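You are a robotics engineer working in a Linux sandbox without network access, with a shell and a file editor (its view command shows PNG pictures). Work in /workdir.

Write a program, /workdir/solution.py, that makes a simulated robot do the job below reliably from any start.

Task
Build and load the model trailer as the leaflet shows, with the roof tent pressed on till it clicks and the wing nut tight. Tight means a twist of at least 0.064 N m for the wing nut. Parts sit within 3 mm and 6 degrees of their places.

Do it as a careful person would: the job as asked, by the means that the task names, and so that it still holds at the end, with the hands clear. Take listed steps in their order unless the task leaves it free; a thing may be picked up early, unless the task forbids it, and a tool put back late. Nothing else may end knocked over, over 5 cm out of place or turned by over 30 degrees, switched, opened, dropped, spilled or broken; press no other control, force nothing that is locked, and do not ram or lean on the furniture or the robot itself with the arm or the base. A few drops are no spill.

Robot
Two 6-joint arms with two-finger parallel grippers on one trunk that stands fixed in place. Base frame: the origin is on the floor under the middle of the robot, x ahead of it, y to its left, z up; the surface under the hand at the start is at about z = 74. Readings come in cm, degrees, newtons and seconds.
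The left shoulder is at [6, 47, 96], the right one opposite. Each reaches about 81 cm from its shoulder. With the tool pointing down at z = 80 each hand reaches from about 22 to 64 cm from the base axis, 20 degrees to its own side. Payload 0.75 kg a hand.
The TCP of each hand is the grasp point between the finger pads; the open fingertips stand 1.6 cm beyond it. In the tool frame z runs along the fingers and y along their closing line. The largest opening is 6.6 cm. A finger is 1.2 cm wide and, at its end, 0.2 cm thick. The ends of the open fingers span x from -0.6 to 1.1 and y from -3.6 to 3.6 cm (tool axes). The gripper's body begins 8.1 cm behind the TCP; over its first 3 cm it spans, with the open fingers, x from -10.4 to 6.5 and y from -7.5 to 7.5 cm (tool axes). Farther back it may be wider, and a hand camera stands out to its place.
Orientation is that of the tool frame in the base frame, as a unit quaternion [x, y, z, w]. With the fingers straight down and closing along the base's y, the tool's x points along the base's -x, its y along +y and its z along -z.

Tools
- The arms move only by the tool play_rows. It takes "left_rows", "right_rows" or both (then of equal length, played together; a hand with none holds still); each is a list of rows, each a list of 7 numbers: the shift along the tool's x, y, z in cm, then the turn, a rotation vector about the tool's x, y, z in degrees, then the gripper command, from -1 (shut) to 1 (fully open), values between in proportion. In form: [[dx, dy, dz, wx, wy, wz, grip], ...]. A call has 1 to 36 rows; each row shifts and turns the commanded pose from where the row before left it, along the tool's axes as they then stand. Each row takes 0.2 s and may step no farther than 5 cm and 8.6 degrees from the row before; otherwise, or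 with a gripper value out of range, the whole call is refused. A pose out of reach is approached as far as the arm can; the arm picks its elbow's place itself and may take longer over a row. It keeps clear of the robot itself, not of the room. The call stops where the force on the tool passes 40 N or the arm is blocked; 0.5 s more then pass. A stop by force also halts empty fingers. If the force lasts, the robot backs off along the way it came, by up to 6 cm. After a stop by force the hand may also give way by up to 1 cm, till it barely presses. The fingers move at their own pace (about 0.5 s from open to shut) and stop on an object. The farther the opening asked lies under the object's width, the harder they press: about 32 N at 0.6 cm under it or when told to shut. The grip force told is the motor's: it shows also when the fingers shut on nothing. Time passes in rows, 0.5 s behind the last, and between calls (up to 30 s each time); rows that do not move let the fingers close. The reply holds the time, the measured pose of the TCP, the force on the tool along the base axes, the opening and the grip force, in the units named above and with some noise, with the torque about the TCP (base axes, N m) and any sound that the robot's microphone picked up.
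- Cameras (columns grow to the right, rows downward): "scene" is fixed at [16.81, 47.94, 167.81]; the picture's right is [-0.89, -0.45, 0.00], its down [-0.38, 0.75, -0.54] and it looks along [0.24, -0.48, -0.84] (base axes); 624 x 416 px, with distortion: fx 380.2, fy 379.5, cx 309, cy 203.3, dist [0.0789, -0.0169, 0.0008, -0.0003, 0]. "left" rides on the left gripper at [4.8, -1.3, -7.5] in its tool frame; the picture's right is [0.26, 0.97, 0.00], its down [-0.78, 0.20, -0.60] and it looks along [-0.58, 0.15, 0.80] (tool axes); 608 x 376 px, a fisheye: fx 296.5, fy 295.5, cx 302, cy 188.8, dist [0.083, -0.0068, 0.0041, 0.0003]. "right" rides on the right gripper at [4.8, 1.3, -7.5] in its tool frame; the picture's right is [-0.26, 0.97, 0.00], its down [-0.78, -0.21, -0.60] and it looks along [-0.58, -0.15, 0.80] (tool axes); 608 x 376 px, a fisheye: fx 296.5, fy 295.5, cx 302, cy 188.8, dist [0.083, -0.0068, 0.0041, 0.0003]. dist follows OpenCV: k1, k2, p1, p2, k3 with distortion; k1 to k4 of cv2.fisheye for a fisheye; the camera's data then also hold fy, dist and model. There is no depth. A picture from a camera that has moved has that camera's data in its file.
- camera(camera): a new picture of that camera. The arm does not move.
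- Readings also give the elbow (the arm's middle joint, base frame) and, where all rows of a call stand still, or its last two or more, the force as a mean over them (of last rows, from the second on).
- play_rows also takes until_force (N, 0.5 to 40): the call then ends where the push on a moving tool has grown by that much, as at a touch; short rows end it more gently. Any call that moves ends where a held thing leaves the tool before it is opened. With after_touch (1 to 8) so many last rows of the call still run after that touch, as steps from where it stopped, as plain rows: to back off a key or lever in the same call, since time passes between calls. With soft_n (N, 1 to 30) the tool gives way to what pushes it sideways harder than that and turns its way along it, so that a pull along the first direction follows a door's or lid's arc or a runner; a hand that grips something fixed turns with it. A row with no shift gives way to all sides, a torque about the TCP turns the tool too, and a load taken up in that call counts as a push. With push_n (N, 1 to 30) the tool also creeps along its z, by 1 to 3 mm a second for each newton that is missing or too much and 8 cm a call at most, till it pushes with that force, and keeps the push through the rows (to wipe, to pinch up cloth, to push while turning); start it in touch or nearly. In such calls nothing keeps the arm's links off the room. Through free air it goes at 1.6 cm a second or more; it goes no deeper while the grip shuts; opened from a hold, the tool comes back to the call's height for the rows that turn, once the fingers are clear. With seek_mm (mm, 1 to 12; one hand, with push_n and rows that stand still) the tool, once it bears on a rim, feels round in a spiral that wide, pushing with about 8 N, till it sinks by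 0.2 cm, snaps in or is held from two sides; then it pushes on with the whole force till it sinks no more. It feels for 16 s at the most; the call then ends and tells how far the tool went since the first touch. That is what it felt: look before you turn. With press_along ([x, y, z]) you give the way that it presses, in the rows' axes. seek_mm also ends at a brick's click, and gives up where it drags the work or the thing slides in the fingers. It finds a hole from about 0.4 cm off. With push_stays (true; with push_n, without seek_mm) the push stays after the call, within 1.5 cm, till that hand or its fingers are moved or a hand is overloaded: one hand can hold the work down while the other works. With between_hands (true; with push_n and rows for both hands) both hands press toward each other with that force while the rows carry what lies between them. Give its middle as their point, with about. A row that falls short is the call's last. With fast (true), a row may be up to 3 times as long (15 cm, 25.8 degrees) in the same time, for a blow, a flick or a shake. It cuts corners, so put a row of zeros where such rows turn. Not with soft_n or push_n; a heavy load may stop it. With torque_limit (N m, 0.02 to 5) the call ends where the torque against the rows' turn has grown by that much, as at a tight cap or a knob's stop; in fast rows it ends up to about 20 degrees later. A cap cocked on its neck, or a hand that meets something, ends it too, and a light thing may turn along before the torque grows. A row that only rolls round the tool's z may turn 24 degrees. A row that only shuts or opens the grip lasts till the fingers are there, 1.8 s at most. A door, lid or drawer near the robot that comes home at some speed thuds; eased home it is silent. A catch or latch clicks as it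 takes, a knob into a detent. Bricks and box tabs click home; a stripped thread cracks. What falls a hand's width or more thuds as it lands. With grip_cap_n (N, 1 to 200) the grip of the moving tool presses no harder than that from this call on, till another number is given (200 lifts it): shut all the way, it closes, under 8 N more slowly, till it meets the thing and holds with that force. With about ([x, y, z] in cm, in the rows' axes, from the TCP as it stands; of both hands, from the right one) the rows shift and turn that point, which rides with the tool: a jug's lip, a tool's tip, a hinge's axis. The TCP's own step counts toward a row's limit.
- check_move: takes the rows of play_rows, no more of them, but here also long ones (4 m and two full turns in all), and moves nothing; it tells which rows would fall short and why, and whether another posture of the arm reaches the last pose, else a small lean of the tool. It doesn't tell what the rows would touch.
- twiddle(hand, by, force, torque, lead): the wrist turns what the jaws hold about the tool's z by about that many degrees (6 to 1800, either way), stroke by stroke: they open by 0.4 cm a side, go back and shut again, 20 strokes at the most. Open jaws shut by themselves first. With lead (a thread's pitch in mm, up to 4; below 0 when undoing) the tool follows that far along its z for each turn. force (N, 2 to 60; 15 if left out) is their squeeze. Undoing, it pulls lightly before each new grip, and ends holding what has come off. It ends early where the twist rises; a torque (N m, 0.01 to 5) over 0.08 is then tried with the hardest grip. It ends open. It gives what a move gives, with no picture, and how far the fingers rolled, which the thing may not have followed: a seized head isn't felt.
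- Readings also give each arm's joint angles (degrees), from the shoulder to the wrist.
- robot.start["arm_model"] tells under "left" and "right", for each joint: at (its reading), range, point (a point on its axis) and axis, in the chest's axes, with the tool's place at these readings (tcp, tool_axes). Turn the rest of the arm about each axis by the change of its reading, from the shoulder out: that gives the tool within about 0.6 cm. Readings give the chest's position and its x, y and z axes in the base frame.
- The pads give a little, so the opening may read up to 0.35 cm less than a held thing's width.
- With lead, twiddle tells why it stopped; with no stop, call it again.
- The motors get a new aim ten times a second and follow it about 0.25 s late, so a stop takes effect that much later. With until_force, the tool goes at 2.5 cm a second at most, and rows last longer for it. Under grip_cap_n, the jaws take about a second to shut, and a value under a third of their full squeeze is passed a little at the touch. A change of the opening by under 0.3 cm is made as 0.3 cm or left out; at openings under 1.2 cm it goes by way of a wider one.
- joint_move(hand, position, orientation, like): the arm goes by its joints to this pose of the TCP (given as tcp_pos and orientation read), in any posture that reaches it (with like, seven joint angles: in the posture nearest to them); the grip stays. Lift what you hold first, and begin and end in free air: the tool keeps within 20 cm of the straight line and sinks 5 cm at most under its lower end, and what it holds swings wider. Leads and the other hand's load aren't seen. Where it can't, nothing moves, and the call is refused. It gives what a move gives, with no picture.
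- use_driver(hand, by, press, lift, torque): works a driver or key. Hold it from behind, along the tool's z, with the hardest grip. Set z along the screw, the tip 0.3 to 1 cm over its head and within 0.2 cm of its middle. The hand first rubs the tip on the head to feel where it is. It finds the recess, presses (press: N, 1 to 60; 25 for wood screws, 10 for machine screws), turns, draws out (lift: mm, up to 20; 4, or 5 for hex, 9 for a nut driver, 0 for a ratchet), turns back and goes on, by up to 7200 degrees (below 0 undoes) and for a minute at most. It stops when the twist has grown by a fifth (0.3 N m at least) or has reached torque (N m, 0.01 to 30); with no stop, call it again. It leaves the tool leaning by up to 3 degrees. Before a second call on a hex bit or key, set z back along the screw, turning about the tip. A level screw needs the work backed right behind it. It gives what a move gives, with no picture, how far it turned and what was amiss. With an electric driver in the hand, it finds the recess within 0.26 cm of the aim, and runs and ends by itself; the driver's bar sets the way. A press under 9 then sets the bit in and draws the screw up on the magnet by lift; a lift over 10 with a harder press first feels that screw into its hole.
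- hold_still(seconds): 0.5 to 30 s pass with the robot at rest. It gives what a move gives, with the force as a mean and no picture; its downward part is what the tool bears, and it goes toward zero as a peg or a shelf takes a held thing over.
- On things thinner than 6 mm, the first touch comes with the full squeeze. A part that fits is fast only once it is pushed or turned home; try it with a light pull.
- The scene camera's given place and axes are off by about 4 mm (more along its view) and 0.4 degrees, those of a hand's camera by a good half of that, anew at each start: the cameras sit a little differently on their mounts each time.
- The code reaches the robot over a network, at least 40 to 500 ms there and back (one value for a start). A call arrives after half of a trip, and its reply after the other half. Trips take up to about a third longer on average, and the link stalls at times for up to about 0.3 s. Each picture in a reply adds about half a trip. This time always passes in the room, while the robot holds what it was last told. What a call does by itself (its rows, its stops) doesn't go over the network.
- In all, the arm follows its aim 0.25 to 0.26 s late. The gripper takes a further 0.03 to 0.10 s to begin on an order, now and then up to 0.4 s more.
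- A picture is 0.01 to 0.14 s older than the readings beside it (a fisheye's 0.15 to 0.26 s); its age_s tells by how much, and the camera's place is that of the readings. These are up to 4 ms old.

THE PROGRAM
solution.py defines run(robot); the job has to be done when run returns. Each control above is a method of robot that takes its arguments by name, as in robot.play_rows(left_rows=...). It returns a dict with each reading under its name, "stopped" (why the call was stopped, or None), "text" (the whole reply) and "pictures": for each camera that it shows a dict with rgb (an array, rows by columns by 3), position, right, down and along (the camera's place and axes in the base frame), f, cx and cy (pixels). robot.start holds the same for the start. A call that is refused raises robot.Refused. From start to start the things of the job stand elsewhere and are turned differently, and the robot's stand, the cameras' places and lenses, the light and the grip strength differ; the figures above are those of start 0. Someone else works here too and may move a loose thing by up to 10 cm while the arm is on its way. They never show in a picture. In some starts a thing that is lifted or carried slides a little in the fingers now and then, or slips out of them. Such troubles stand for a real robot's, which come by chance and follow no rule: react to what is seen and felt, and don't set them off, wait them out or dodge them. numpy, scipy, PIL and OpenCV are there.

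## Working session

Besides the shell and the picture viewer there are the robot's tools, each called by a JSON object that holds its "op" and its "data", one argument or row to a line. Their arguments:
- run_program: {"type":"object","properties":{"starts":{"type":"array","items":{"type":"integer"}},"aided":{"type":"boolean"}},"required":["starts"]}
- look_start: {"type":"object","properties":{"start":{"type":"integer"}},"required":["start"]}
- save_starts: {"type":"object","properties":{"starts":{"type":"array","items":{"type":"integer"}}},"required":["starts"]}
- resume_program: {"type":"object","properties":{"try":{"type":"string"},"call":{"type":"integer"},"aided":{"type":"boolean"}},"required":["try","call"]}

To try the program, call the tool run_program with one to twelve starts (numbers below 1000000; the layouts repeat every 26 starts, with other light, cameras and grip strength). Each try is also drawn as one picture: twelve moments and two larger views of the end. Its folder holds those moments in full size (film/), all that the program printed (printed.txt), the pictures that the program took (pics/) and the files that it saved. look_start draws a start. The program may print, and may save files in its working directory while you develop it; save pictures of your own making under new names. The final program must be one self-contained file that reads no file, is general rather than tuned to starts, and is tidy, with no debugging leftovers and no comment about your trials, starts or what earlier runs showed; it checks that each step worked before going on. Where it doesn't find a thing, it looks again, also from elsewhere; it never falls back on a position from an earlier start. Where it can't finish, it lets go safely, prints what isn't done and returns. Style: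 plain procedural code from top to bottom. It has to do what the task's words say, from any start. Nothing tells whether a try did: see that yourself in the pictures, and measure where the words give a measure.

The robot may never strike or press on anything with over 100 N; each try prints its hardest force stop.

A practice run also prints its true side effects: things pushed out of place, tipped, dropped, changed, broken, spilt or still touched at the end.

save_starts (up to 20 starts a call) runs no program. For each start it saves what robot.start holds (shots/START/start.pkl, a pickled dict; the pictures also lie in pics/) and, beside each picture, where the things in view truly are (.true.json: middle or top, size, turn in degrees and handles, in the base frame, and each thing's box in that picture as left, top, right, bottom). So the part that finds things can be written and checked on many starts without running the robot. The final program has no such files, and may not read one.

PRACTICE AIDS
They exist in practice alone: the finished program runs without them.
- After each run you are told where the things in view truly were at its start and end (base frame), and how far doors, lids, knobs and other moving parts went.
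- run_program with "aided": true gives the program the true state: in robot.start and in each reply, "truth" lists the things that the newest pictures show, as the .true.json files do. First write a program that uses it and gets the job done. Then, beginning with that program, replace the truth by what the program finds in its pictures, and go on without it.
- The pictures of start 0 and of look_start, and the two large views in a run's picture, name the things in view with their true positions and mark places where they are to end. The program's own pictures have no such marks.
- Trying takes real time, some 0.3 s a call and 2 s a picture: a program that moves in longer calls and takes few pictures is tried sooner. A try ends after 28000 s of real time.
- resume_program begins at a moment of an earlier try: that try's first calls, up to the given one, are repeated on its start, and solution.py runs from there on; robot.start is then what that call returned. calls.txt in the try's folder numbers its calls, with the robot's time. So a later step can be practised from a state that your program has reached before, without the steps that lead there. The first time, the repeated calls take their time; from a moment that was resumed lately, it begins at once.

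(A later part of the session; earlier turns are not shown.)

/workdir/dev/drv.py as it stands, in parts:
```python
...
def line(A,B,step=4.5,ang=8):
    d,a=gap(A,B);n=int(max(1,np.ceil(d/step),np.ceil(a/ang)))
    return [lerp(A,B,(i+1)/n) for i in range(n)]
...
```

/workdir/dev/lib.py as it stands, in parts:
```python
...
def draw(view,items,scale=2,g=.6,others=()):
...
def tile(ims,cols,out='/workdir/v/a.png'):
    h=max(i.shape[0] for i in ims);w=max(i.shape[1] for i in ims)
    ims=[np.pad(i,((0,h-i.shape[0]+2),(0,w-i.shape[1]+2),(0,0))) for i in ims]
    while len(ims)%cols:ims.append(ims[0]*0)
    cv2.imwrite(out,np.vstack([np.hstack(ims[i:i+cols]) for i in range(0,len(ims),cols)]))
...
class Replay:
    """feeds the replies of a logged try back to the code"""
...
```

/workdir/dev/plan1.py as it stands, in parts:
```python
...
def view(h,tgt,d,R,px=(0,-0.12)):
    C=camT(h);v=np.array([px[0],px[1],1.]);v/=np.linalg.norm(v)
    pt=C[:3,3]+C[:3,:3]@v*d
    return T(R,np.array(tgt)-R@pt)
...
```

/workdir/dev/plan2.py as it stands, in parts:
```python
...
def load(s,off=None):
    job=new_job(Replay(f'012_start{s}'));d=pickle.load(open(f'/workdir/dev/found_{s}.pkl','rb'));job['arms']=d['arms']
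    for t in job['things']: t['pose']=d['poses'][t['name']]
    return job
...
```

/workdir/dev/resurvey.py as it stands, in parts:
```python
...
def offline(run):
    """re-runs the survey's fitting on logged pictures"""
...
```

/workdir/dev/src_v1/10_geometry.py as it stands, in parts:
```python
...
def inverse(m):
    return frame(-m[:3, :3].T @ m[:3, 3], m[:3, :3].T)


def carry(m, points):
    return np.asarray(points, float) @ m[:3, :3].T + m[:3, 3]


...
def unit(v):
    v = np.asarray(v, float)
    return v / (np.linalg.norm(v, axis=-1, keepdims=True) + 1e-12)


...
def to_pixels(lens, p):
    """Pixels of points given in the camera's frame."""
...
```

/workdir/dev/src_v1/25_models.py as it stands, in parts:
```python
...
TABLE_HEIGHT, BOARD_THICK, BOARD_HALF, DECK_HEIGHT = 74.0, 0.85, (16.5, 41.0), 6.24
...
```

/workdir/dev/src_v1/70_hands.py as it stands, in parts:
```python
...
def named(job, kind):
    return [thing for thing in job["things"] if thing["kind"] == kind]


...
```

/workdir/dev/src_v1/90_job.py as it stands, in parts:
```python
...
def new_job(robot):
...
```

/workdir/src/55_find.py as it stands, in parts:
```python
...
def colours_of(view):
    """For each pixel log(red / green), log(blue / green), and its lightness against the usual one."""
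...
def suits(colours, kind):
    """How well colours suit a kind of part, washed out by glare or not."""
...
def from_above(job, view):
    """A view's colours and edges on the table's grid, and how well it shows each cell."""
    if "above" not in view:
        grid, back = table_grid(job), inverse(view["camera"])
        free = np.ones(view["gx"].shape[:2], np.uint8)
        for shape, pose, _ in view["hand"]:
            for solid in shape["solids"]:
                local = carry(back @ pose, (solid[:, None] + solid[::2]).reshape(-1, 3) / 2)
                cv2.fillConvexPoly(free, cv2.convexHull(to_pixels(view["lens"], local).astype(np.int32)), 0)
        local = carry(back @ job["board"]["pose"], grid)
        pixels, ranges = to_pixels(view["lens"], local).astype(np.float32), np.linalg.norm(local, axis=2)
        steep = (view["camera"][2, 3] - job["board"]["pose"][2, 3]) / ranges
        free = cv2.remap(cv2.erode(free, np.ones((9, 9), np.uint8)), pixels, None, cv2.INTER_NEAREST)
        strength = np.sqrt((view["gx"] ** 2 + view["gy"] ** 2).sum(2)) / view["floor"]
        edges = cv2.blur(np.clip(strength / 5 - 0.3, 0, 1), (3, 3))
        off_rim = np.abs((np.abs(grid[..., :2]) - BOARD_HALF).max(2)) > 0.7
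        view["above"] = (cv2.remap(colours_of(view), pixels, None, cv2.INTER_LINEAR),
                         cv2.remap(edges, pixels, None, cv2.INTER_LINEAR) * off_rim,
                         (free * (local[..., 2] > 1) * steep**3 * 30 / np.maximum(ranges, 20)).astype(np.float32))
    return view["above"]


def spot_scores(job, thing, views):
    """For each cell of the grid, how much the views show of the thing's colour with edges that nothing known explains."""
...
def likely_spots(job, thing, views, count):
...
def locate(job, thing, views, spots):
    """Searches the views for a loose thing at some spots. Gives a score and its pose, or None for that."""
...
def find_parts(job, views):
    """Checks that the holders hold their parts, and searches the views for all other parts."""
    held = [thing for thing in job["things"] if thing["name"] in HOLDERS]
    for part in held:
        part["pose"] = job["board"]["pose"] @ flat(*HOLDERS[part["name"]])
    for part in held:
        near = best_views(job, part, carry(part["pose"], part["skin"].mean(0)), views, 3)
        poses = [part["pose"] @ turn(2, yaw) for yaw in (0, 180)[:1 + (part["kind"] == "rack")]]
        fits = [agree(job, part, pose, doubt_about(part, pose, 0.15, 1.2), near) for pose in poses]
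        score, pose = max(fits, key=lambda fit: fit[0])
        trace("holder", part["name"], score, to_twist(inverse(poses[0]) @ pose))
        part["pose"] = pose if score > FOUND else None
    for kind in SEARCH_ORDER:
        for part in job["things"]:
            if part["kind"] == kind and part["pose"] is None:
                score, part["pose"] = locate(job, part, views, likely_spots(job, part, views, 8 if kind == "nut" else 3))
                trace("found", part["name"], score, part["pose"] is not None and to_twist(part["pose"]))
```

```bash
cd /workdir/dev; cat > q2.py <<'E'
from resurvey import *
import lib
ims=[]
for run in ['012_start1','019_start6']:
    lib.trace=lambda *a:None
    job,views=offline(run)
    find_parts(job,views)
    lib.trace=lambda *a:print(*(f"{x:.2f}" if isinstance(x,(float,np.floating)) else x for x in a))
    nut=named(job,'nut')[0];nut['pose']=None
    spots=likely_spots(job,nut,views,8);print(carry(inverse(job['board']['pose']),spots))
    locate(job,nut,views,spots)
    for v in [views[k] for k in (9,10,12)]:
        ims.append(draw(v,[],1))
    pickle.dump((views,{t['name']:t['pose'] for t in job['things']}),open(f'/tmp/{run}.pkl','wb'))
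tile(ims,3)
E
python3 q2.py | cut -c1-150
```

```text
[[-12.9 -34.8   0.4]
 [-11.7 -20.1   0.4]
 [-12.3   1.2   0.4]
 [ -7.5 -34.5   0.4]
 [ -4.5 -11.7   0.4]
 [ 14.4 -12.6   0.4]
 [-21.3 -52.5   0.4]
 [ -2.4 -34.8   0.4]]
   try nut 1 [-0.   -0.02  1.  ] 3 0.30 [-13.62 -33.25  -0.    -0.73   0.71 -80.57]
   try nut 1 [ 0. -0.  1.] 3 0.24 [ -10.18  -21.86   -0.02   -0.17    0.2  -103.11]
   try nut 1 [0.01 0.   1.  ] 3 0.12 [-12.8    2.88   0.02   0.04  -0.32 -20.29]
   try nut 1 [0.   0.01 1.  ] 2 0.27 [ -8.09 -32.76   0.     0.41  -0.47 -90.66]
   try nut 1 [-0.   -0.01  1.  ] 3 0.20 [  -5.03  -13.54   -0.06    0.07    0.56 -119.06]
   try nut 1 [-0.   -0.01  1.  ] 2 0.16 [ 14.04 -14.17  -0.02  -0.5   -0.15  84.72]
   try nut 1 [0.   0.01 1.  ] 2 0.23 [-22.75 -53.1   -0.87   0.48  -0.01  77.12]
   try nut 1 [ 0.02 -0.01  1.  ] 1 0.22 [ -2.31 -36.37   0.02  -1.05  -0.52 -84.64]
   try nut 1 [-0. -0. -1.] 3 0.17 [ -13.64  -33.29    1.66 -137.84  115.57   -0.  ]
   try nut 1 [-0.  1. -0.] 3 0.24 [-10.65 -19.05   0.61  89.08 -15.39 -15.51]
   try nut 1 [-0.  0. -1.] 3 0.12 [ -12.51    2.75    1.63  137.38 -116.28   -0.35]
   try nut 1 [ 0.    1.   -0.01] 2 0.26 [ -6.59 -34.66   0.63  69.83 -69.35 -68.68]
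[[-13.2 -34.5   0.4]
 [-12.3   0.9   0.4]
 [ -2.7 -34.8   0.4]
 [-12.  -20.1   0.4]
 [ -7.8 -34.5   0.4]
 [  9.6 -13.2   0.4]
 [ 14.4 -12.9   0.4]
 [ -1.8 -16.8   0.4]]
   try nut 1 [-0.   -0.03  1.  ] 3 0.33 [ -12.55  -32.91   -0.     -1.11    1.56 -100.28]
   try nut 1 [ 0.01 -0.03  1.  ] 3 0.28 [-13.6  -32.97  -0.01  -1.62   0.65 -84.29]
   try nut 1 [0.   0.01 1.  ] 3 0.26 [-12.46  -0.96  -0.01   0.3   -0.13 -19.87]
   try nut 1 [ 0.01 -0.    1.  ] 1 0.26 [ -3.42 -32.7    0.07  -0.63  -0.56 -89.14]
   try nut 1 [ 0.   -0.02  1.  ] 3 0.33 [ -13.26  -21.59    0.02   -0.8     0.8  -102.36]
   try nut 1 [-0.02 -0.02  1.  ] 3 0.30 [ -13.42  -21.85   -0.01    0.37    1.77 -111.83]
   try nut 1 [-0.  0.  1.] 3 0.15 [-13.51 -20.65  -0.02   0.25   0.09 -61.24]
   try nut 1 [-0. -0.  1.] 2 0.22 [ -7.91 -33.19  -0.    -0.06   0.03  71.14]
   try nut 1 [-0.   -0.01  1.  ] 1 0.30 [  9.55 -13.99   0.    -0.49  -0.28  76.45]
   try nut 1 [ 0. -0.  1.] 1 0.13 [ 13.6  -11.48  -0.04  -0.02  -0.39  99.14]
   try nut 1 [-0.   -0.01  1.  ] 2 0.28 [  -3.43  -18.62    0.04   -0.03    0.42 -120.05]
   try nut 1 [-0.  1. -0.] 3 0.19 [ -13.19  -33.37    0.63   21.09 -116.15 -116.02]
   try nut 1 [ 0.  1. -0.] 3 0.20 [-13.1    0.34   0.62  89.25 -15.23 -14.74]
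   try nut 1 [0.01 1.   0.  ] 1 0.22 [ -1.72 -33.14   0.65  78.4  -51.75 -51.13]
   try nut 1 [ 0.    0.01 -1.  ] 3 0.28 [ -13.32  -21.01    1.68  113.75 -138.74   -0.87]
```

View /workdir/v/a.png

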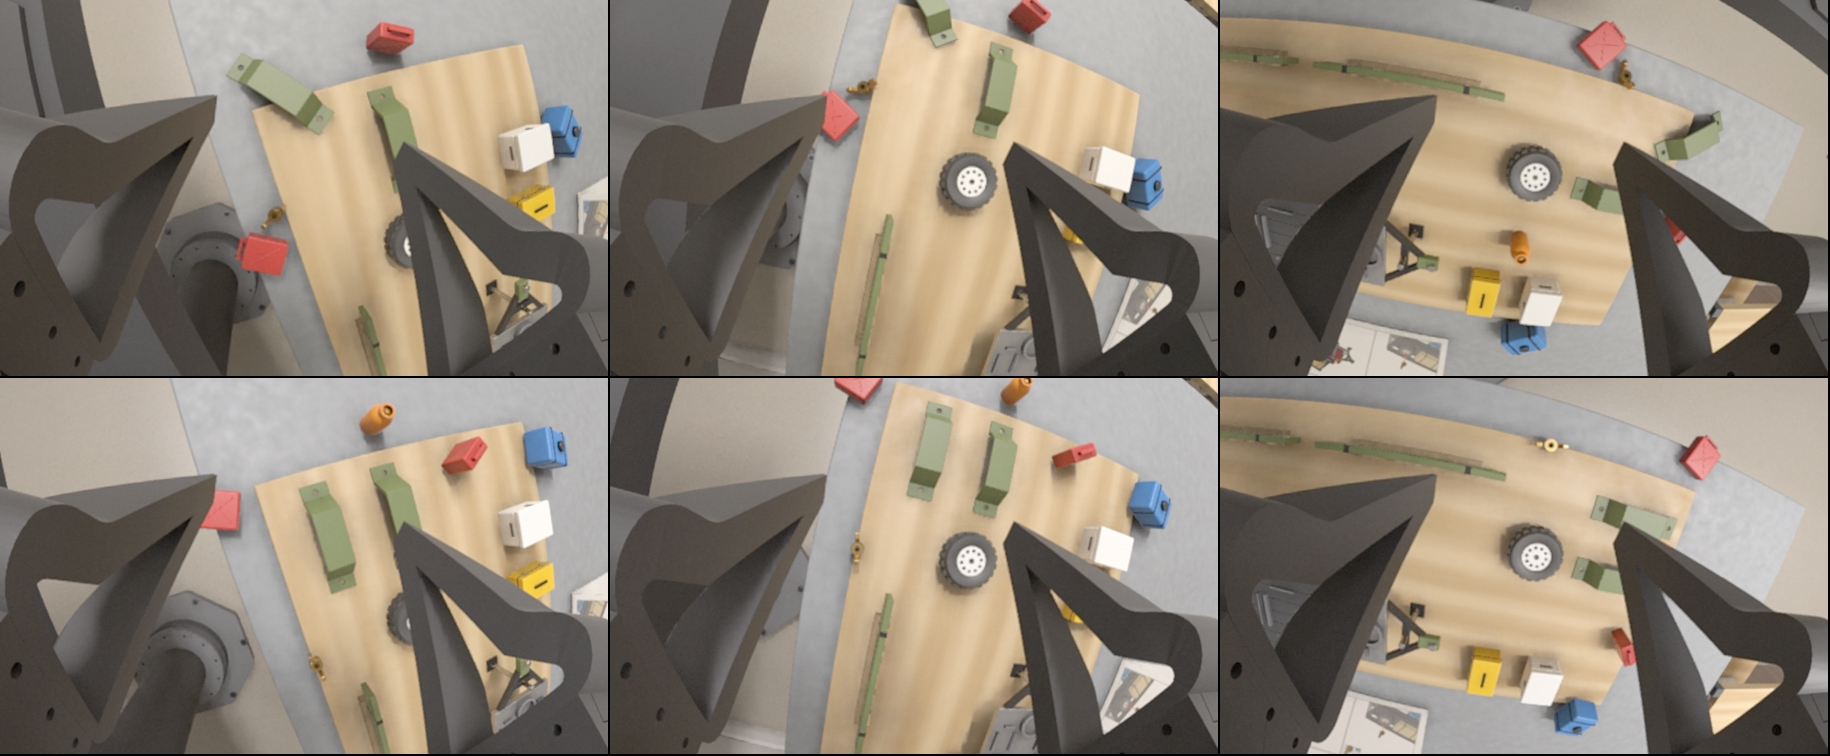

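```bash
cd /workdir/dev; python3 - <<'E'
import re
p='/workdir/src/55_find.py';s=open(p).read()
old=s[s.index('        strength = np.sqrt((view["gx"] ** 2'):s.index('    return view["above"]')]
new='''        gx, gy = view["gx"], view["gy"]
        tensor = np.dstack([(gx * gx).sum(2), 2 * (gx * gy).sum(2), (gy * gy).sum(2)]) / view["floor"] ** 2
        tensor = cv2.remap(cv2.blur(tensor / np.maximum(1, (tensor[..., :1] + tensor[..., 2:]) / 42), (3, 3)),
                           pixels, None, cv2.INTER_LINEAR)
        energy, beyond = tensor[..., 0] + tensor[..., 2], np.abs(grid[..., :2]) - BOARD_HALF
        for axis in (0, 1):
            x, y = unit(np.gradient(pixels, axis=axis)).transpose(2, 0, 1)
            along_rim = tensor[..., 0] * x * x + tensor[..., 1] * x * y + tensor[..., 2] * y * y
            energy = np.where((np.abs(beyond[..., 1 - axis]) < 0.8) & (beyond[..., axis] < 0.8), along_rim, energy)
        view["above"] = (cv2.remap(colours_of(view), pixels, None, cv2.INTER_LINEAR),
                         np.clip(energy / 40 - 0.1, 0, 1).astype(np.float32),
                         (free * (local[..., 2] > 1) * steep**3 * 30 / np.maximum(ranges, 20)).astype(np.float32))
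'''
open('/workdir/dev/src_v1/55_find_b.py','w').write(s)
open(p,'w').write(s.replace(old,new))
E
cat > q3.py <<'E'
from lib import *
ims=[]
for run in ['012_start1','019_start6']:
    views,poses=pickle.load(open(f'/tmp/{run}.pkl','rb'))
    job=new_job(Replay(run))
    for t in job['things']: t['pose']=poses[t['name']]
    for v in views: v.pop('above',None)
    nut=named(job,'nut')[0]
    sc=spot_scores(job,nut,views);print(sc.max(),carry(inverse(job['board']['pose']),likely_spots(job,nut,views,8))[:,:2].tolist())
    ims.append(cv2.resize(cv2.applyColorMap(np.clip(sc/sc.max()*255,0,255).astype(np.uint8),cv2.COLORMAP_JET),None,fx=2,fy=2))
    W=sum(from_above(job,v)[2] for v in views)+.01
    e=sum(from_above(job,v)[1]*from_above(job,v)[2] for v in views)/W
    ims.append(cv2.resize(cv2.applyColorMap(np.clip(e*255,0,255).astype(np.uint8),cv2.COLORMAP_JET),None,fx=2,fy=2))
    e=sum(suits(from_above(job,v)[0],'nut')*from_above(job,v)[2] for v in views)/W
    ims.append(cv2.resize(cv2.applyColorMap(np.clip(e*255,0,255).astype(np.uint8),cv2.COLORMAP_JET),None,fx=2,fy=2))
tile([ims[k] for k in (0,3,1,4,2,5)],2)
E
python3 q3.py
```

```text
0.119861886 [[-12.899999999999984, -34.500000000000185], [-4.499999999999957, -11.100000000000408], [-11.699999999999982, -20.100000000000325], [-17.09999999999999, 31.49999999999919], [-12.299999999999983, 1.199999999999477], [-7.499999999999972, -34.20000000000019], [14.400000000000091, -12.0000000000004], [-2.399999999999949, -34.20000000000019]]
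0.14235291 [[-16.19999999999998, 23.399999999999267], [9.600000000000087, -13.500000000000384], [-13.199999999999982, -34.500000000000185], [-12.299999999999976, 0.8999999999994798], [-11.999999999999972, -20.10000000000032], [0.300000000000054, -15.000000000000373], [-7.799999999999962, -34.20000000000019], [14.400000000000098, -12.600000000000392]]
```

View /workdir/v/a.png

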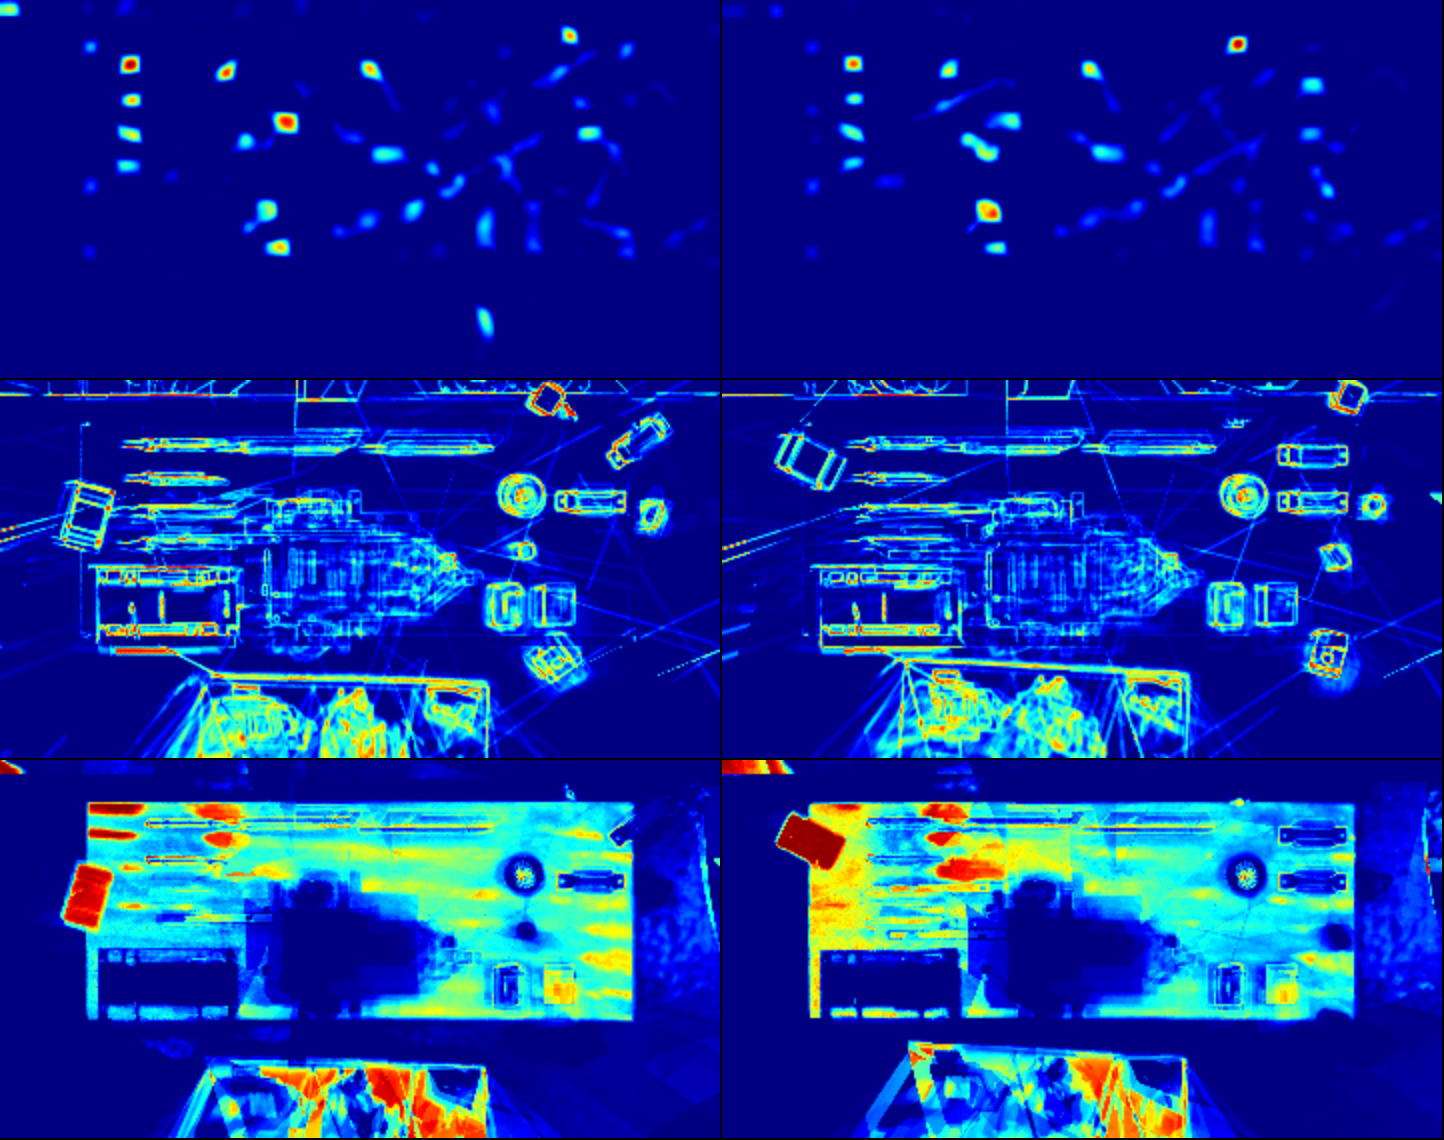

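```bash
cd /workdir/dev; cat > q4.py <<'E'
from lib import *
ims=[]
run='019_start6'
views,poses=pickle.load(open(f'/tmp/{run}.pkl','rb'))
job=new_job(Replay(run))
for t in job['things']: t['pose']=poses[t['name']]
for k in (2,4,5,3):
    v=views[k]
    im=draw(v,[(t['shape'],t['pose']) for t in job['things'] if t['pose'] is not None and t['kind'] in ('board','end','hoop')],1.5)
    for p in [(-13.2,-34.5,.4),(-7.8,-34.2,.4),(-12,-20.1,.4),(9.6,-13.5,.4)]:
        px=to_pixels(v['lens'],carry(inverse(v['camera'])@job['board']['pose'],p))*1.5
        cv2.circle(im,tuple(px.astype(int)),8,(0,0,255),1)
    ims.append(im)
tile(ims,2)
E
python3 q4.py
```

```text
(no output)
```

View /workdir/v/a.png

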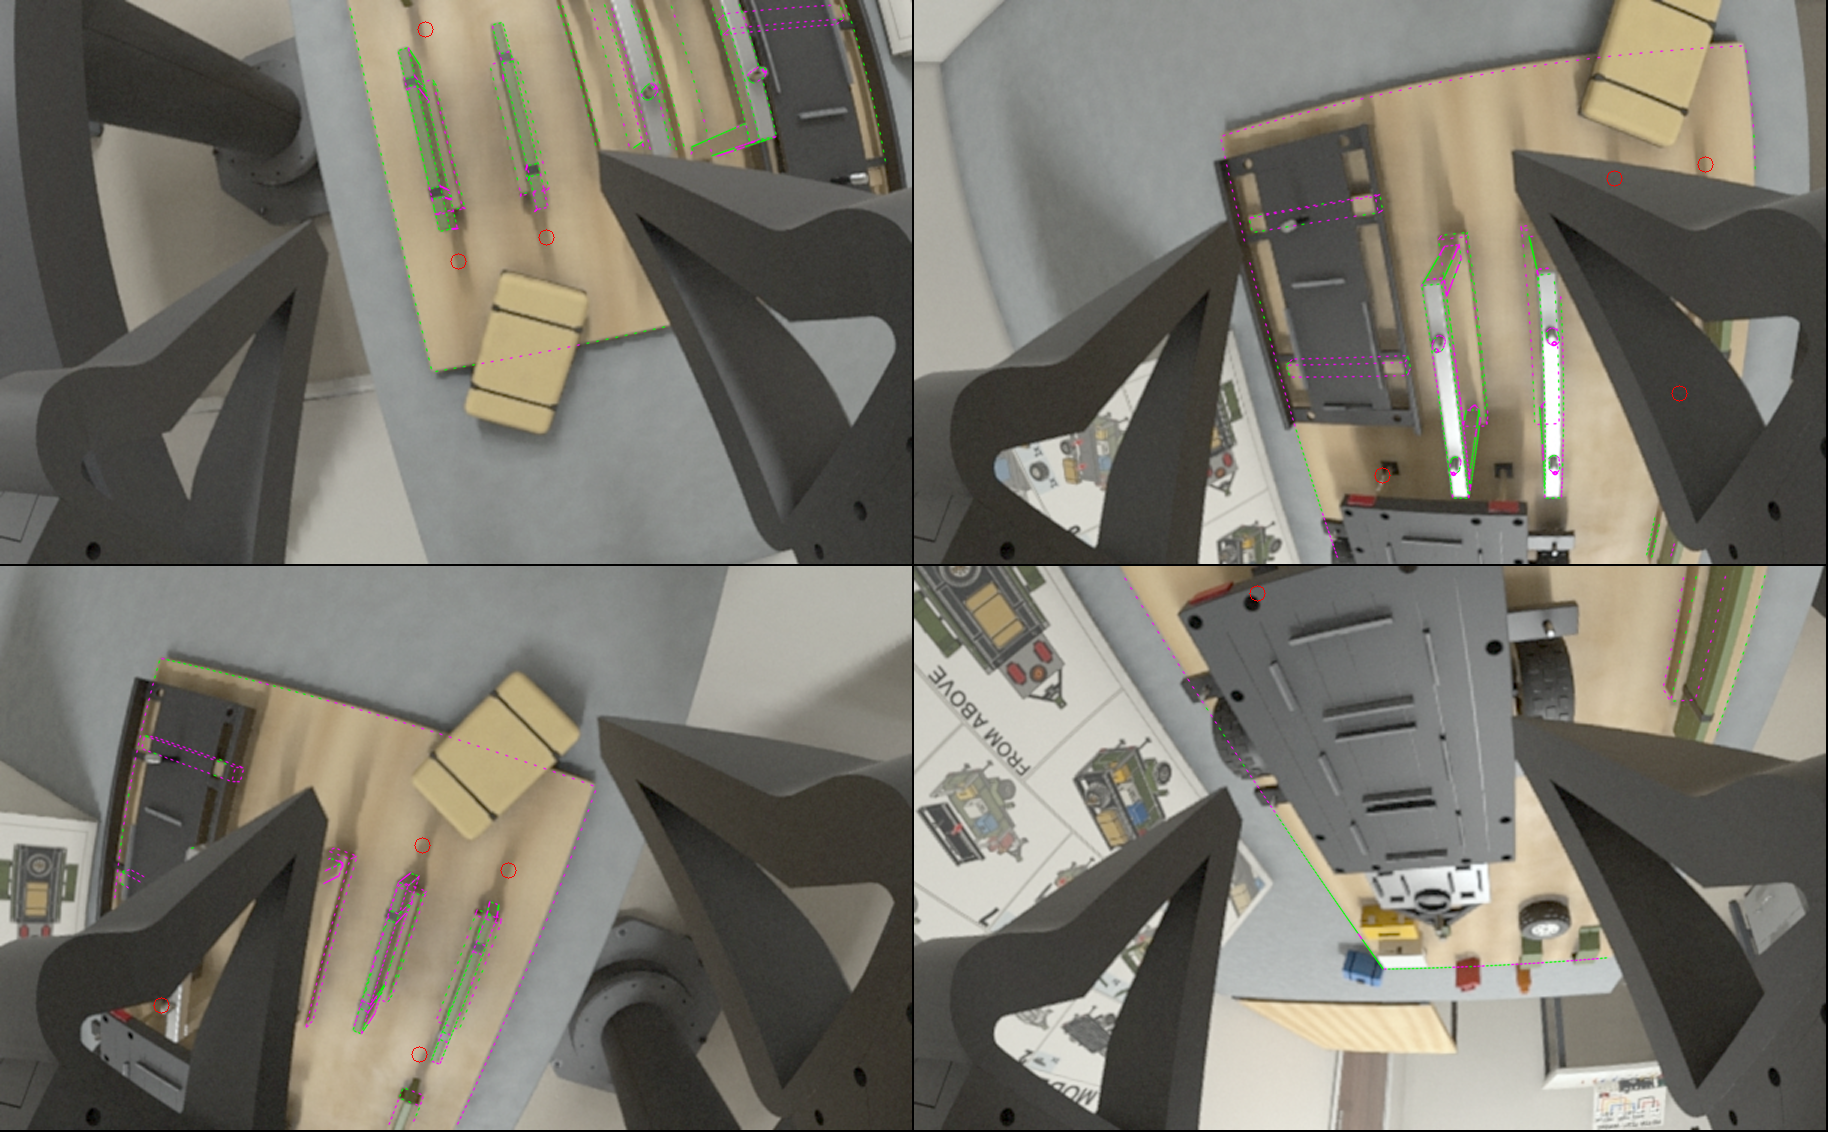

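```bash
cd /workdir; sed -i 's/8 if kind == "nut" else 3/12 if kind == "nut" else 3/; ' src/55_find.py; grep -n "MOVE wheel" runs/013_start7/*.txt | head -3; f=runs/013_start7/trace.txt; [ -f $f ] || f=runs/013_start7/printed.txt; awk '/MOVE wheel/{p=1} p' $f | cut -c1-200 | grep -v "   try\|carrier" | head -120
```

```text
runs/013_start7/trace.txt:690:[641] MOVE wheel 1 right True 2.32 5.66 lean 34.45 34.49 [0.21 0.37 2.4 ] [ 47.38 -24.28  88.7 ] 1132.20
[641] MOVE wheel 1 right True 2.32 5.66 lean 34.45 34.49 [0.21 0.37 2.4 ] [ 47.38 -24.28  88.7 ] 1132.20
[643]    sight wheel 1 0.91 94.52 [-0.15 -0.04  0.28 -1.1  -0.21 -0.01]
[646]    sight wheel 1 0.90 98.27 [ 0.02  0.04  0.03 -0.09  0.01 -0.  ]
[650]    in [-0.12 -0.03  0.06 -0.07 -0.15 -0.13]
[651]    shut 5.56 5.66 32.20
[654]    load wheel 1 0.84 88.62 [-0.05 -0.01 -0.01 -0.11 -0.44  0.08]
[654]    trailer 0.71 235.09 [ 0.06 -0.1  -0.04 -0.53  0.56 -0.33]
[654]   over 5.10 [0.47 5.12 5.21] [-0.04  0.42  5.17  0.55 -0.86  0.96]
[657]    load wheel 1 0.88 93.83 [ 0.    0.   -0.    0.03  0.03 -0.02]
[657]    trailer 0.70 239.41 [ 0.04  0.06  0.06  0.37 -0.03 -0.18]
[657]   over 3.60 [0.08 3.46 3.48] [ 0.03  0.07  3.47  0.14  0.16 -0.07]
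[657]   ready [ 0.03  0.07  3.47  0.14  0.16 -0.07]
[658]   on stud [-0.07  0.01  2.62  0.04  0.37 -0.16] [1.1, 1.3, 2.2]
[659]   wheel down [-0.18 -0.07  0.19 -0.1   0.27 -0.33] [1.9, 2.7, 5.4]
[664]    trailer 0.72 329.52 [-0.01 -0.04 -0.03  0.04  0.12 -0.29]
[664]    sight wheel 1 0.80 75.75 [-0.03  0.03  0.14 -0.68  0.63 -0.01]
[664]   seated? 0.04 0.10 0.18 [-0.03  0.03  0.14 -0.68  0.63 -0.01]
[664] CHECKPOINT 16 time 1178.00 real 1259.29
[664] MOVE tent 1 right True 0.30 5.18 lean 0.52 0.74 [0.4  0.   2.76] [ 47.17 -15.47  88.81] 1178.00
[666]    sight tent 1 0.88 140.15 [-0.13  0.06  0.14  0.68  0.49 -0.04]
[669]    sight tent 1 0.86 134.36 [-0.02  0.02  0.04  0.01  0.19  0.02]
[673]    in [-0.11  0.01 -0.02  0.12 -0.28 -0.52]
[674]    shut 5.08 5.18 32.00
[677]    load tent 1 0.76 112.00 [0.02 0.   0.01 0.27 0.37 0.41]
[677]    trailer 0.78 231.27 [ 0.02 -0.13  0.04 -0.92 -0.57 -0.22]
[677]   over 2.53 [1.26 2.22 2.35] [-0.58 -1.    2.28 -0.24  0.69 -1.18]
[680]    load tent 1 0.85 126.00 [ 0.01  0.03 -0.03  0.38  0.35  0.25]
[680]    trailer 0.70 225.12 [-0.01  0.03 -0.02  0.02  0.35 -0.15]
[680]   over 1.03 [0.19 0.82 0.99] [-0.17  0.01  0.91 -0.55  0.84 -0.42]
[683]   ready [-0.03 -0.02  0.88  0.1  -0.01  0.07]
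[684]   lowered [ 0.24 -0.22  0.68 -0.98 -0.43 -0.29] [5.0, 4.8, 11.6]
[685]    load tent 1 0.81 121.96 [-0.01 -0.03  0.03 -0.24  1.08 -0.22]
[685]    trailer 0.71 223.55 [ 0.02 -0.01  0.03 -0.44 -0.13 -0.16]
[685]   over 0 [0.3  0.57 0.7 ] [ 0.17 -0.24  0.63 -0.65  0.44 -0.02]
[687]    load tent 1 0.81 120.95 [-0.   -0.    0.    0.05  0.01  0.04]
[687]    trailer 0.75 212.23 [ 0.02 -0.04 -0.04  0.05  0.06  0.03]
[687]   over 0.95 [0.21 0.97 1.03] [ 0.15 -0.12  1.   -0.22 -0.23 -0.14]
[690]   ready [ 0.04 -0.11  0.87 -0.31 -0.08 -0.14]
[691]   lowered [ 0.22 -0.13  0.54 -0.32 -0.56 -0.25] [1.6, 1.5, 9.2]
[692]    load tent 1 0.81 121.96 [-0.   -0.    0.    0.01 -0.02  0.05]
[692]    trailer 0.68 213.31 [-0.02  0.01  0.05 -0.5   0.55 -0.25]
[692]   over 0 [0.15 0.41 0.58] [ 0.11 -0.07  0.5  -0.74 -0.68 -0.31]
[694]    load tent 1 0.81 122.72 [ 0.   -0.    0.   -0.1  -0.07 -0.11]
[694]    trailer 0.71 214.49 [ 0.02 -0.1  -0.02  0.08 -0.06 -0.07]
[694]   over 0.95 [0.04 0.84 0.84] [-0.03  0.    0.84 -0.02  0.01  0.15]
[697]   ready [0.03 0.16 0.67 0.27 0.07 0.09]
[698]   lowered [ 0.32 -0.04  0.5  -0.16 -0.69 -0.05] [-1.4, -0.7, 5.6]
[699]    load tent 1 0.80 120.71 [-0.   -0.01  0.01  0.24  0.01  0.22]
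[699]    trailer 0.66 201.16 [-0.06  0.02  0.04 -0.62  0.31 -0.48]
[699]   over 0 [0.34 0.39 0.57] [ 0.33 -0.05  0.48 -0.53 -0.9  -0.12]
[701]    load tent 1 0.81 121.71 [ 0.01  0.01 -0.01 -0.13  0.04 -0.18]
[701]    trailer 0.69 220.52 [-0.02 -0.13 -0.01 -0.08 -0.03  0.05]
[701]   over 0.95 [0.08 0.55 0.63] [0.04 0.03 0.59 0.59 0.2  0.39]
[704]   ready [ 0.04 -0.13  1.13 -0.21 -0.34 -0.17]
[705]   lowered [ 0.09 -0.12  0.25 -0.5  -0.22 -0.31] [5.3, 4.8, 11.3]
[706]    load tent 1 0.80 119.92 [-0.01 -0.    0.01  0.2  -0.04  0.18]
[706]    trailer 0.68 236.21 [ 0.04 -0.07  0.03  0.19  0.25 -0.14]
[706]   over 0 [0.11 0.16 0.25] [-0.07 -0.03  0.21 -0.96  0.08 -0.41]
[707]   pressed time: 1242.0
left_tcp_pos: [30.93, 42.37, 100.47]
left_orientation: [-0.01, 1.0, -0.003, -0.002]
left_wrist_force: [-1.0, -0.2, 0.1]
left_mean force: [0.14, -0.12, 0.08]
left_torque: [0.02, 0.0, -0.03]
left_gripper_width: 6.59
left_grip_force: 0.1
left_joint angles: [10.2, -18.7, 0.0, 120.0, 0.4, 78.9, 11.2]
left_elbow: [2.08, 47.7, 126.3]
right_tcp_pos: [46.96, -14.7, 91.61]
right_orientation: [0.731, -0.683, -0.005, -0.013]
right_wrist_force: [-1.2, 0.9, 27.0]
right_mean force: [0.31, 1.49, 23.07]
right_torque: [-0.4, 0.73, -0.05]
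right_gripper_width: 5.1
right_grip_force: 31.9
right_joint a [ 0.41 -0.05  0.06 -2.32 -1.23 -0.27]
[712]    trailer 0.71 554.73 [-0.07 -0.13 -0.06 -0.27 -0.83  0.01]
[712]    sight tent 1 0.80 136.78 [-0.15  0.    0.21  0.09  0.72  0.24]
[712]   seated? 0.16 0.15 0.27 [-0.15  0.    0.21  0.09  0.72  0.24]
[712] CHECKPOINT 17 time 1248.10 real 1393.61
[712] MOVE nut 1 left False 5.10 3.02 lean 0.86 0.00 [-0.   -0.1   2.76] [27.5   0.7  73.91] 1248.10
[715]    sight nut 1 0.82 53.60 [ 0.11  0.06 -0.    1.34  1.24  2.09]
[718]    sight nut 1 0.81 62.27 [-0.02 -0.03  0.01  0.35 -0.19 -0.34]
[720]    in [-0.03 -0.07  0.04  0.34  0.04  0.4 ]
[721]    shut 2.89 3.02 32.40
[724]    load nut 1 0.71 49.66 [ 0.07  0.02 -0.06 -0.24 -1.    0.44]
[726]    down [-0.08 -0.02 -0.04  0.05  0.13 -0.24]
[730] MOVE nut 1 right True 0.60 3.02 lean 0.00 0.25 [-0.   -0.1   2.11] [ 47.48 -24.46  90.98] 1286.10
[733]    sight nut 1 0.78 54.17 [-0.   -0.11 -0.07  1.43 -1.61  0.56]
[736]    sight nut 1 0.74 58.28 [ 0.01 -0.06  0.02 -0.03  0.29  0.23]
[740]    in [-0.01 -0.    0.11  0.14 -0.03  0.04]
[741]    shut 2.89 3.02 32.20
[744]    load nut 1 0.74 54.36 [ 0.11  0.01 -0.38  0.29 -2.94 -0.1 ]
[744]    trailer 0.72 382.61 [-0.04  0.24  0.07  0.53 -0.04 -0.14]
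[744]   over 2.88 [0.54 3.08 3.08] [ 0.31 -0.43  3.08 -4.62 -0.33  0.22]
[747]    load nut 1 0.74 55.69 [-0.03 -0.02  0.09 -0.05  3.76  0.04]
[747]    trailer 0.72 406.75 [-0.   -0.   -0.03 -0.21 -0.02 -0.05]
[747]   over 1.38 [0.09 1.42 1.42] [-0.07  0.06  1.42  3.5  -0.2   0.13]
[750]   ready [ 0.12  0.05  1.32 -0.06 -0.3   0.19]
[751]   on stud [ 0.17  0.2   0.74  0.48 -0.46  0.05] [1.1, 0.4, 9.3]
[752]   seek time: 1339.9
left_tcp_pos: [31.15, 42.0, 100.38]
left_orientation: [-0.008, 1.0, -0.009, -0.003]
left_wrist_force: [1.5, 0.2, -0.1]
left_mean force: [1.24, -0.3, -0.31]
left_torque: [0.03, -0.02, 0.0]
left_gripper_width: 6.59
left_grip_force: 0.1
left_joint angles: [10.4, -18.1, 0.0, 119.6, 1.1, 78.7, 11.0]
left_elbow: [2.39, 47.69, 126.41]
right_tcp_pos: [47.38, -24.7, 93.44]
right_orientation: [ [ 0.25 -0.13  0.72  0.7  -0.1  -0.31]
[752] CHECKPOINT 18 time 1339.90 real 1531.58
```

```bash
cd /workdir; f=runs/018_start7/trace.txt; [ -f $f ] || f=runs/018_start7/printed.txt; grep -v "carrier\|shut J6" $f | cut -c1-210 | tail -62; ls runs/018_start7
```

```text
[13] ready [-0.05 -0.23  1.22 -0.57  0.06 -0.08]
[16] ready [-0.06 -0.    1.12 -0.11  0.09  0.04]
[16] hold [   0.19   -0.03    1.86 -126.76 -126.13    0.72]
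[17] on stud J6 -150.70 pos [-0.04  0.04  2.56] z 93.51 Fz 4.50 T [-0.21, 0.1, 0.02] w 2.89 1350.20 []
[18]    load nut 1 0.73 53.51 [ 0.06  0.01 -0.08  0.17  1.5   0.19]
[18]    trailer 0.65 794.62 [ 0.08  0.05  0.05  0.18  0.06 -0.02]
[18]   over 0 [0.09 0.74 0.74] [-0.04  0.08  0.74  1.68 -0.12 -0.1 ]
[19] first J6 148.60 pos [-0.06 -0.02  2.4 ] z 93.38 Fz 4.60 T [0.15, 0.25, 0.01] w 2.89 1354.60 []
[22] back 0 J6 -30.80 pos [-0.08 -0.08  2.53] z 93.51 Fz -0.50 T [0.01, 0.14, 0.01] w 4.19 1360.00 []
[23]    load nut 1 0.77 63.32 [-0.36  0.04  0.11 -0.39 -1.76 -0.12]
[23]    trailer 0.67 601.35 [-0.13 -0.13 -0.06 -0.67  0.95 -0.31]
[23] nut [   0.02   -0.09    0.63    1.37   -1.61 -119.51]
[25] stroke 0 J6 148.50 pos [-0.04  0.11  2.6 ] z 93.57 Fz -1.00 T [0.09, 0.02, 0.04] w 2.89 1365.40 []
[27] back 1 J6 -30.90 pos [0.06 0.02 2.41] z 93.38 Fz 2.20 T [-0.04, 0.13, -0.03] w 4.19 1369.50 []
[29] stroke 1 J6 148.60 pos [-0.02  0.05  2.28] z 93.25 Fz 1.70 T [0.11, 0.08, 0.03] w 2.89 1373.10 []
[31] back 2 J6 -30.70 pos [-0.22 -0.1   2.28] z 93.26 Fz -0.30 T [-0.05, 0.19, -0.06] w 4.19 1376.90 []
[33] stroke 2 J6 148.70 pos [-0.15 -0.19  2.31] z 93.29 Fz 0.20 T [0.19, -0.18, 0.04] w 2.89 1380.90 []
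[35] back 3 J6 -31.00 pos [-0.19 -0.17  2.12] z 93.10 Fz -1.30 T [0.07, -0.01, -0.03] w 4.19 1385.00 []
[36]    load nut 1 0.77 63.16 [-0.11  0.02 -0.18  0.49 -0.59 -0.57]
[36]    trailer 0.69 596.04 [-0.06 -0.02  0.02 -0.04 -0.26 -0.02]
[36] nut [  -0.03   -0.01    0.4     1.34   -0.61 -118.74]
[38] stroke 3 J6 148.30 pos [-0.01  0.01  2.1 ] z 93.09 Fz -0.50 T [0.15, 0.04, 0.01] w 2.89 1389.50 []
[40] back 4 J6 -31.00 pos [-0.06 -0.07  2.13] z 93.13 Fz -3.20 T [0.13, -0.14, -0.04] w 4.19 1394.00 []
[42] stroke 4 J6 148.40 pos [ 0.02 -0.08  2.24] z 93.23 Fz 0.60 T [0.15, 0.03, -0.01] w 2.89 1397.50 []
[44] back 5 J6 -30.60 pos [ 0.01 -0.09  2.39] z 93.38 Fz -1.40 T [0.03, 0.05, -0.04] w 4.19 1401.70 []
[46] stroke 5 J6 148.60 pos [0.04 0.06 2.44] z 93.43 Fz 0.50 T [0.17, -0.1, 0.02] w 2.89 1405.20 []
[48] back 6 J6 -30.60 pos [0.12 0.04 2.5 ] z 93.49 Fz -0.90 T [-0.06, 0.15, -0.01] w 4.19 1409.20 []
[49]    load nut 1 0.74 60.21 [ 0.35  0.02  0.44  0.37 -0.79 -1.44]
[49]    trailer 0.69 588.93 [ 0.06 -0.05 -0.    0.18  0.05 -0.11]
[49] nut [   0.     -0.05    0.37    1.62    1.02 -117.05]
[51] stroke 6 J6 148.80 pos [0.06 0.18 2.49] z 93.47 Fz 0.00 T [-0.05, 0.17, 0.02] w 2.89 1413.90 []
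[53] back 7 J6 -30.80 pos [0.12 0.03 2.41] z 93.39 Fz -0.50 T [-0.03, 0.16, -0.02] w 4.19 1418.30 []
[55] stroke 7 J6 148.80 pos [0.02 0.11 2.41] z 93.38 Fz 2.10 T [0.05, 0.31, 0.05] w 2.89 1421.80 []
[57] back 8 J6 -30.80 pos [0.06 0.04 2.22] z 93.19 Fz 1.10 T [-0.03, 0.16, -0.02] w 4.19 1426.10 []
[59] stroke 8 J6 148.60 pos [ 0.01 -0.01  2.21] z 93.18 Fz -0.20 T [-0.01, 0.03, 0.02] w 2.89 1430.00 []
[61] back 9 J6 -30.80 pos [-0.14 -0.12  2.14] z 93.12 Fz -1.60 T [0.11, -0.14, 0.0] w 4.19 1434.10 []
[62]    load nut 1 0.81 66.26 [-0.29 -0.16 -0.24 -0.35  1.15 -0.34]
[62]    trailer 0.65 559.68 [-0.01 -0.11  0.02 -0.27  0.35  0.36]
[62] nut [   0.01   -0.05    0.22    1.99    0.55 -116.83]
[64] stroke 9 J6 148.50 pos [-0.15  0.06  2.3 ] z 93.30 Fz -0.50 T [-0.22, 0.08, 0.01] w 2.89 1443.60 []
[65] back 10 J6 -30.50 pos [-0.11  0.02  2.27] z 93.27 Fz -0.70 T [0.02, 0.01, 0.01] w 4.19 1446.30 []
[67] NOTE play_rows ['stopped in row 10 (right hand): the torque grew by the amount asked; the commanded pose is now the measured one']
[67] stroke 10 J6 23.80 pos [-0.14  0.03  2.29] z 93.29 Fz 0.00 T [0.02, -0.09, -0.13] w 2.89 1450.50 ['stopped in row 10 (right hand): the torque grew by the amount asked; the commanded pose is now the measure
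[69] more 0 J6 24.70 pos [-0.13  0.02  2.28] z 93.28 Fz 0.40 T [0.09, -0.12, 0.01] w 2.89 1452.10 []
[70] more 1 J6 26.50 pos [-0.2   0.11  2.29] z 93.29 Fz 0.70 T [-0.08, 0.21, 0.11] w 2.89 1453.50 []
[71] more 2 J6 28.00 pos [-0.2   0.11  2.29] z 93.29 Fz 2.00 T [-0.08, 0.19, 0.13] w 2.89 1454.90 []
[72] more 3 J6 29.90 pos [-0.2   0.12  2.29] z 93.29 Fz 0.50 T [-0.04, 0.02, 0.16] w 2.89 1456.20 []
[73] more 4 J6 32.20 pos [-0.2   0.12  2.29] z 93.29 Fz -0.50 T [0.03, -0.07, 0.15] w 2.89 1457.50 []
[74] more 5 J6 34.20 pos [-0.19  0.13  2.3 ] z 93.30 Fz 0.20 T [0.04, -0.05, 0.12] w 2.89 1458.80 []
[75] more 6 J6 35.40 pos [-0.19  0.14  2.3 ] z 93.30 Fz 1.20 T [0.04, 0.06, 0.27] w 2.89 1460.20 []
[76] more 7 J6 37.20 pos [-0.19  0.15  2.31] z 93.31 Fz 0.50 T [0.04, 0.12, 0.31] w 2.86 1461.60 []
[77] more 8 J6 42.30 pos [-0.15  0.11  2.32] z 93.32 Fz 0.20 T [0.02, 0.01, 0.26] w 2.86 1462.90 []
[78] more 9 J6 48.10 pos [-0.16  0.12  2.31] z 93.31 Fz 0.90 T [0.02, 0.14, 0.13] w 2.83 1464.20 []
[79] more 10 J6 53.70 pos [-0.11  0.07  2.3 ] z 93.30 Fz 0.90 T [-0.03, 0.06, 0.02] w 2.73 1465.60 []
[80] more 11 J6 59.40 pos [-0.05 -0.05  2.28] z 93.28 Fz 0.10 T [0.18, -0.16, -0.08] w 2.59 1466.90 []
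[81] more 12 J6 63.00 pos [-0.05 -0.08  2.3 ] z 93.30 Fz -0.30 T [0.16, -0.14, 0.09] w 2.51 1468.40 []
[82] more 13 J6 68.90 pos [ 0.15 -0.21  2.34] z 93.33 Fz 3.20 T [-0.06, 0.26, 0.0] w 1.11 1469.70 []
[83] more 14 J6 73.70 pos [ 0.11 -0.17  2.34] z 93.33 Fz 3.00 T [-0.06, -0.03, 0.01] w 1.11 1471.10 []
[84] more 15 J6 78.90 pos [ 0.06 -0.2   2.33] z 93.32 Fz -0.20 T [0.19, -0.16, 0.03] w 1.11 1472.40 []
[85]    load nut 1 0.47 20.69 [ 0.98  0.04  0.25 -0.74  1.68 -0.18]
[85]    trailer 0.52 328.77 [-0.01  0.32 -0.24 -0.23 -0.39 -0.01]
[85] nut [ -0.07  -0.35   0.39   2.05   1.51 133.29]
calls.txt
film
film.png
fits.pkl
log.pkl
pics
printed.txt
solution.py
trace.txt
```

```bash
cd /workdir/dev; cat > q5.py <<'E'
from lib import *
ims=[]
run='019_start6'
views,poses=pickle.load(open(f'/tmp/{run}.pkl','rb'))
job=new_job(Replay(run))
for t in job['things']: t['pose']=poses[t['name']]
T=job['trailer']['pose']
for k in (4,5,2,1,8,13):
    v=views[k]
    x,y=np.meshgrid(np.arange(-12,12,.05),np.arange(-14,26,.05),indexing='ij')
    p=np.stack([x,y,np.full(x.shape,-6.1)],-1)
    im=cv2.remap(v['lens']['rgb'],to_pixels(v['lens'],carry(inverse(v['camera'])@T,p)).astype(np.float32),None,cv2.INTER_LINEAR)[:,:,::-1].copy()
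    for a in range(-12,12,2): cv2.line(im,(0,(a+12)*20),(8,(a+12)*20),(0,0,255));cv2.putText(im,str(a),(10,(a+12)*20+4),0,.4,(0,0,255))
    for a in range(-14,26,2): cv2.line(im,((a+14)*20,0),((a+14)*20,8),(0,0,255));cv2.putText(im,str(a),((a+14)*20-6,20),0,.4,(0,0,255))
    ims.append(im)
tile(ims,2)
E
python3 q5.py
```

```text
(no output)
```

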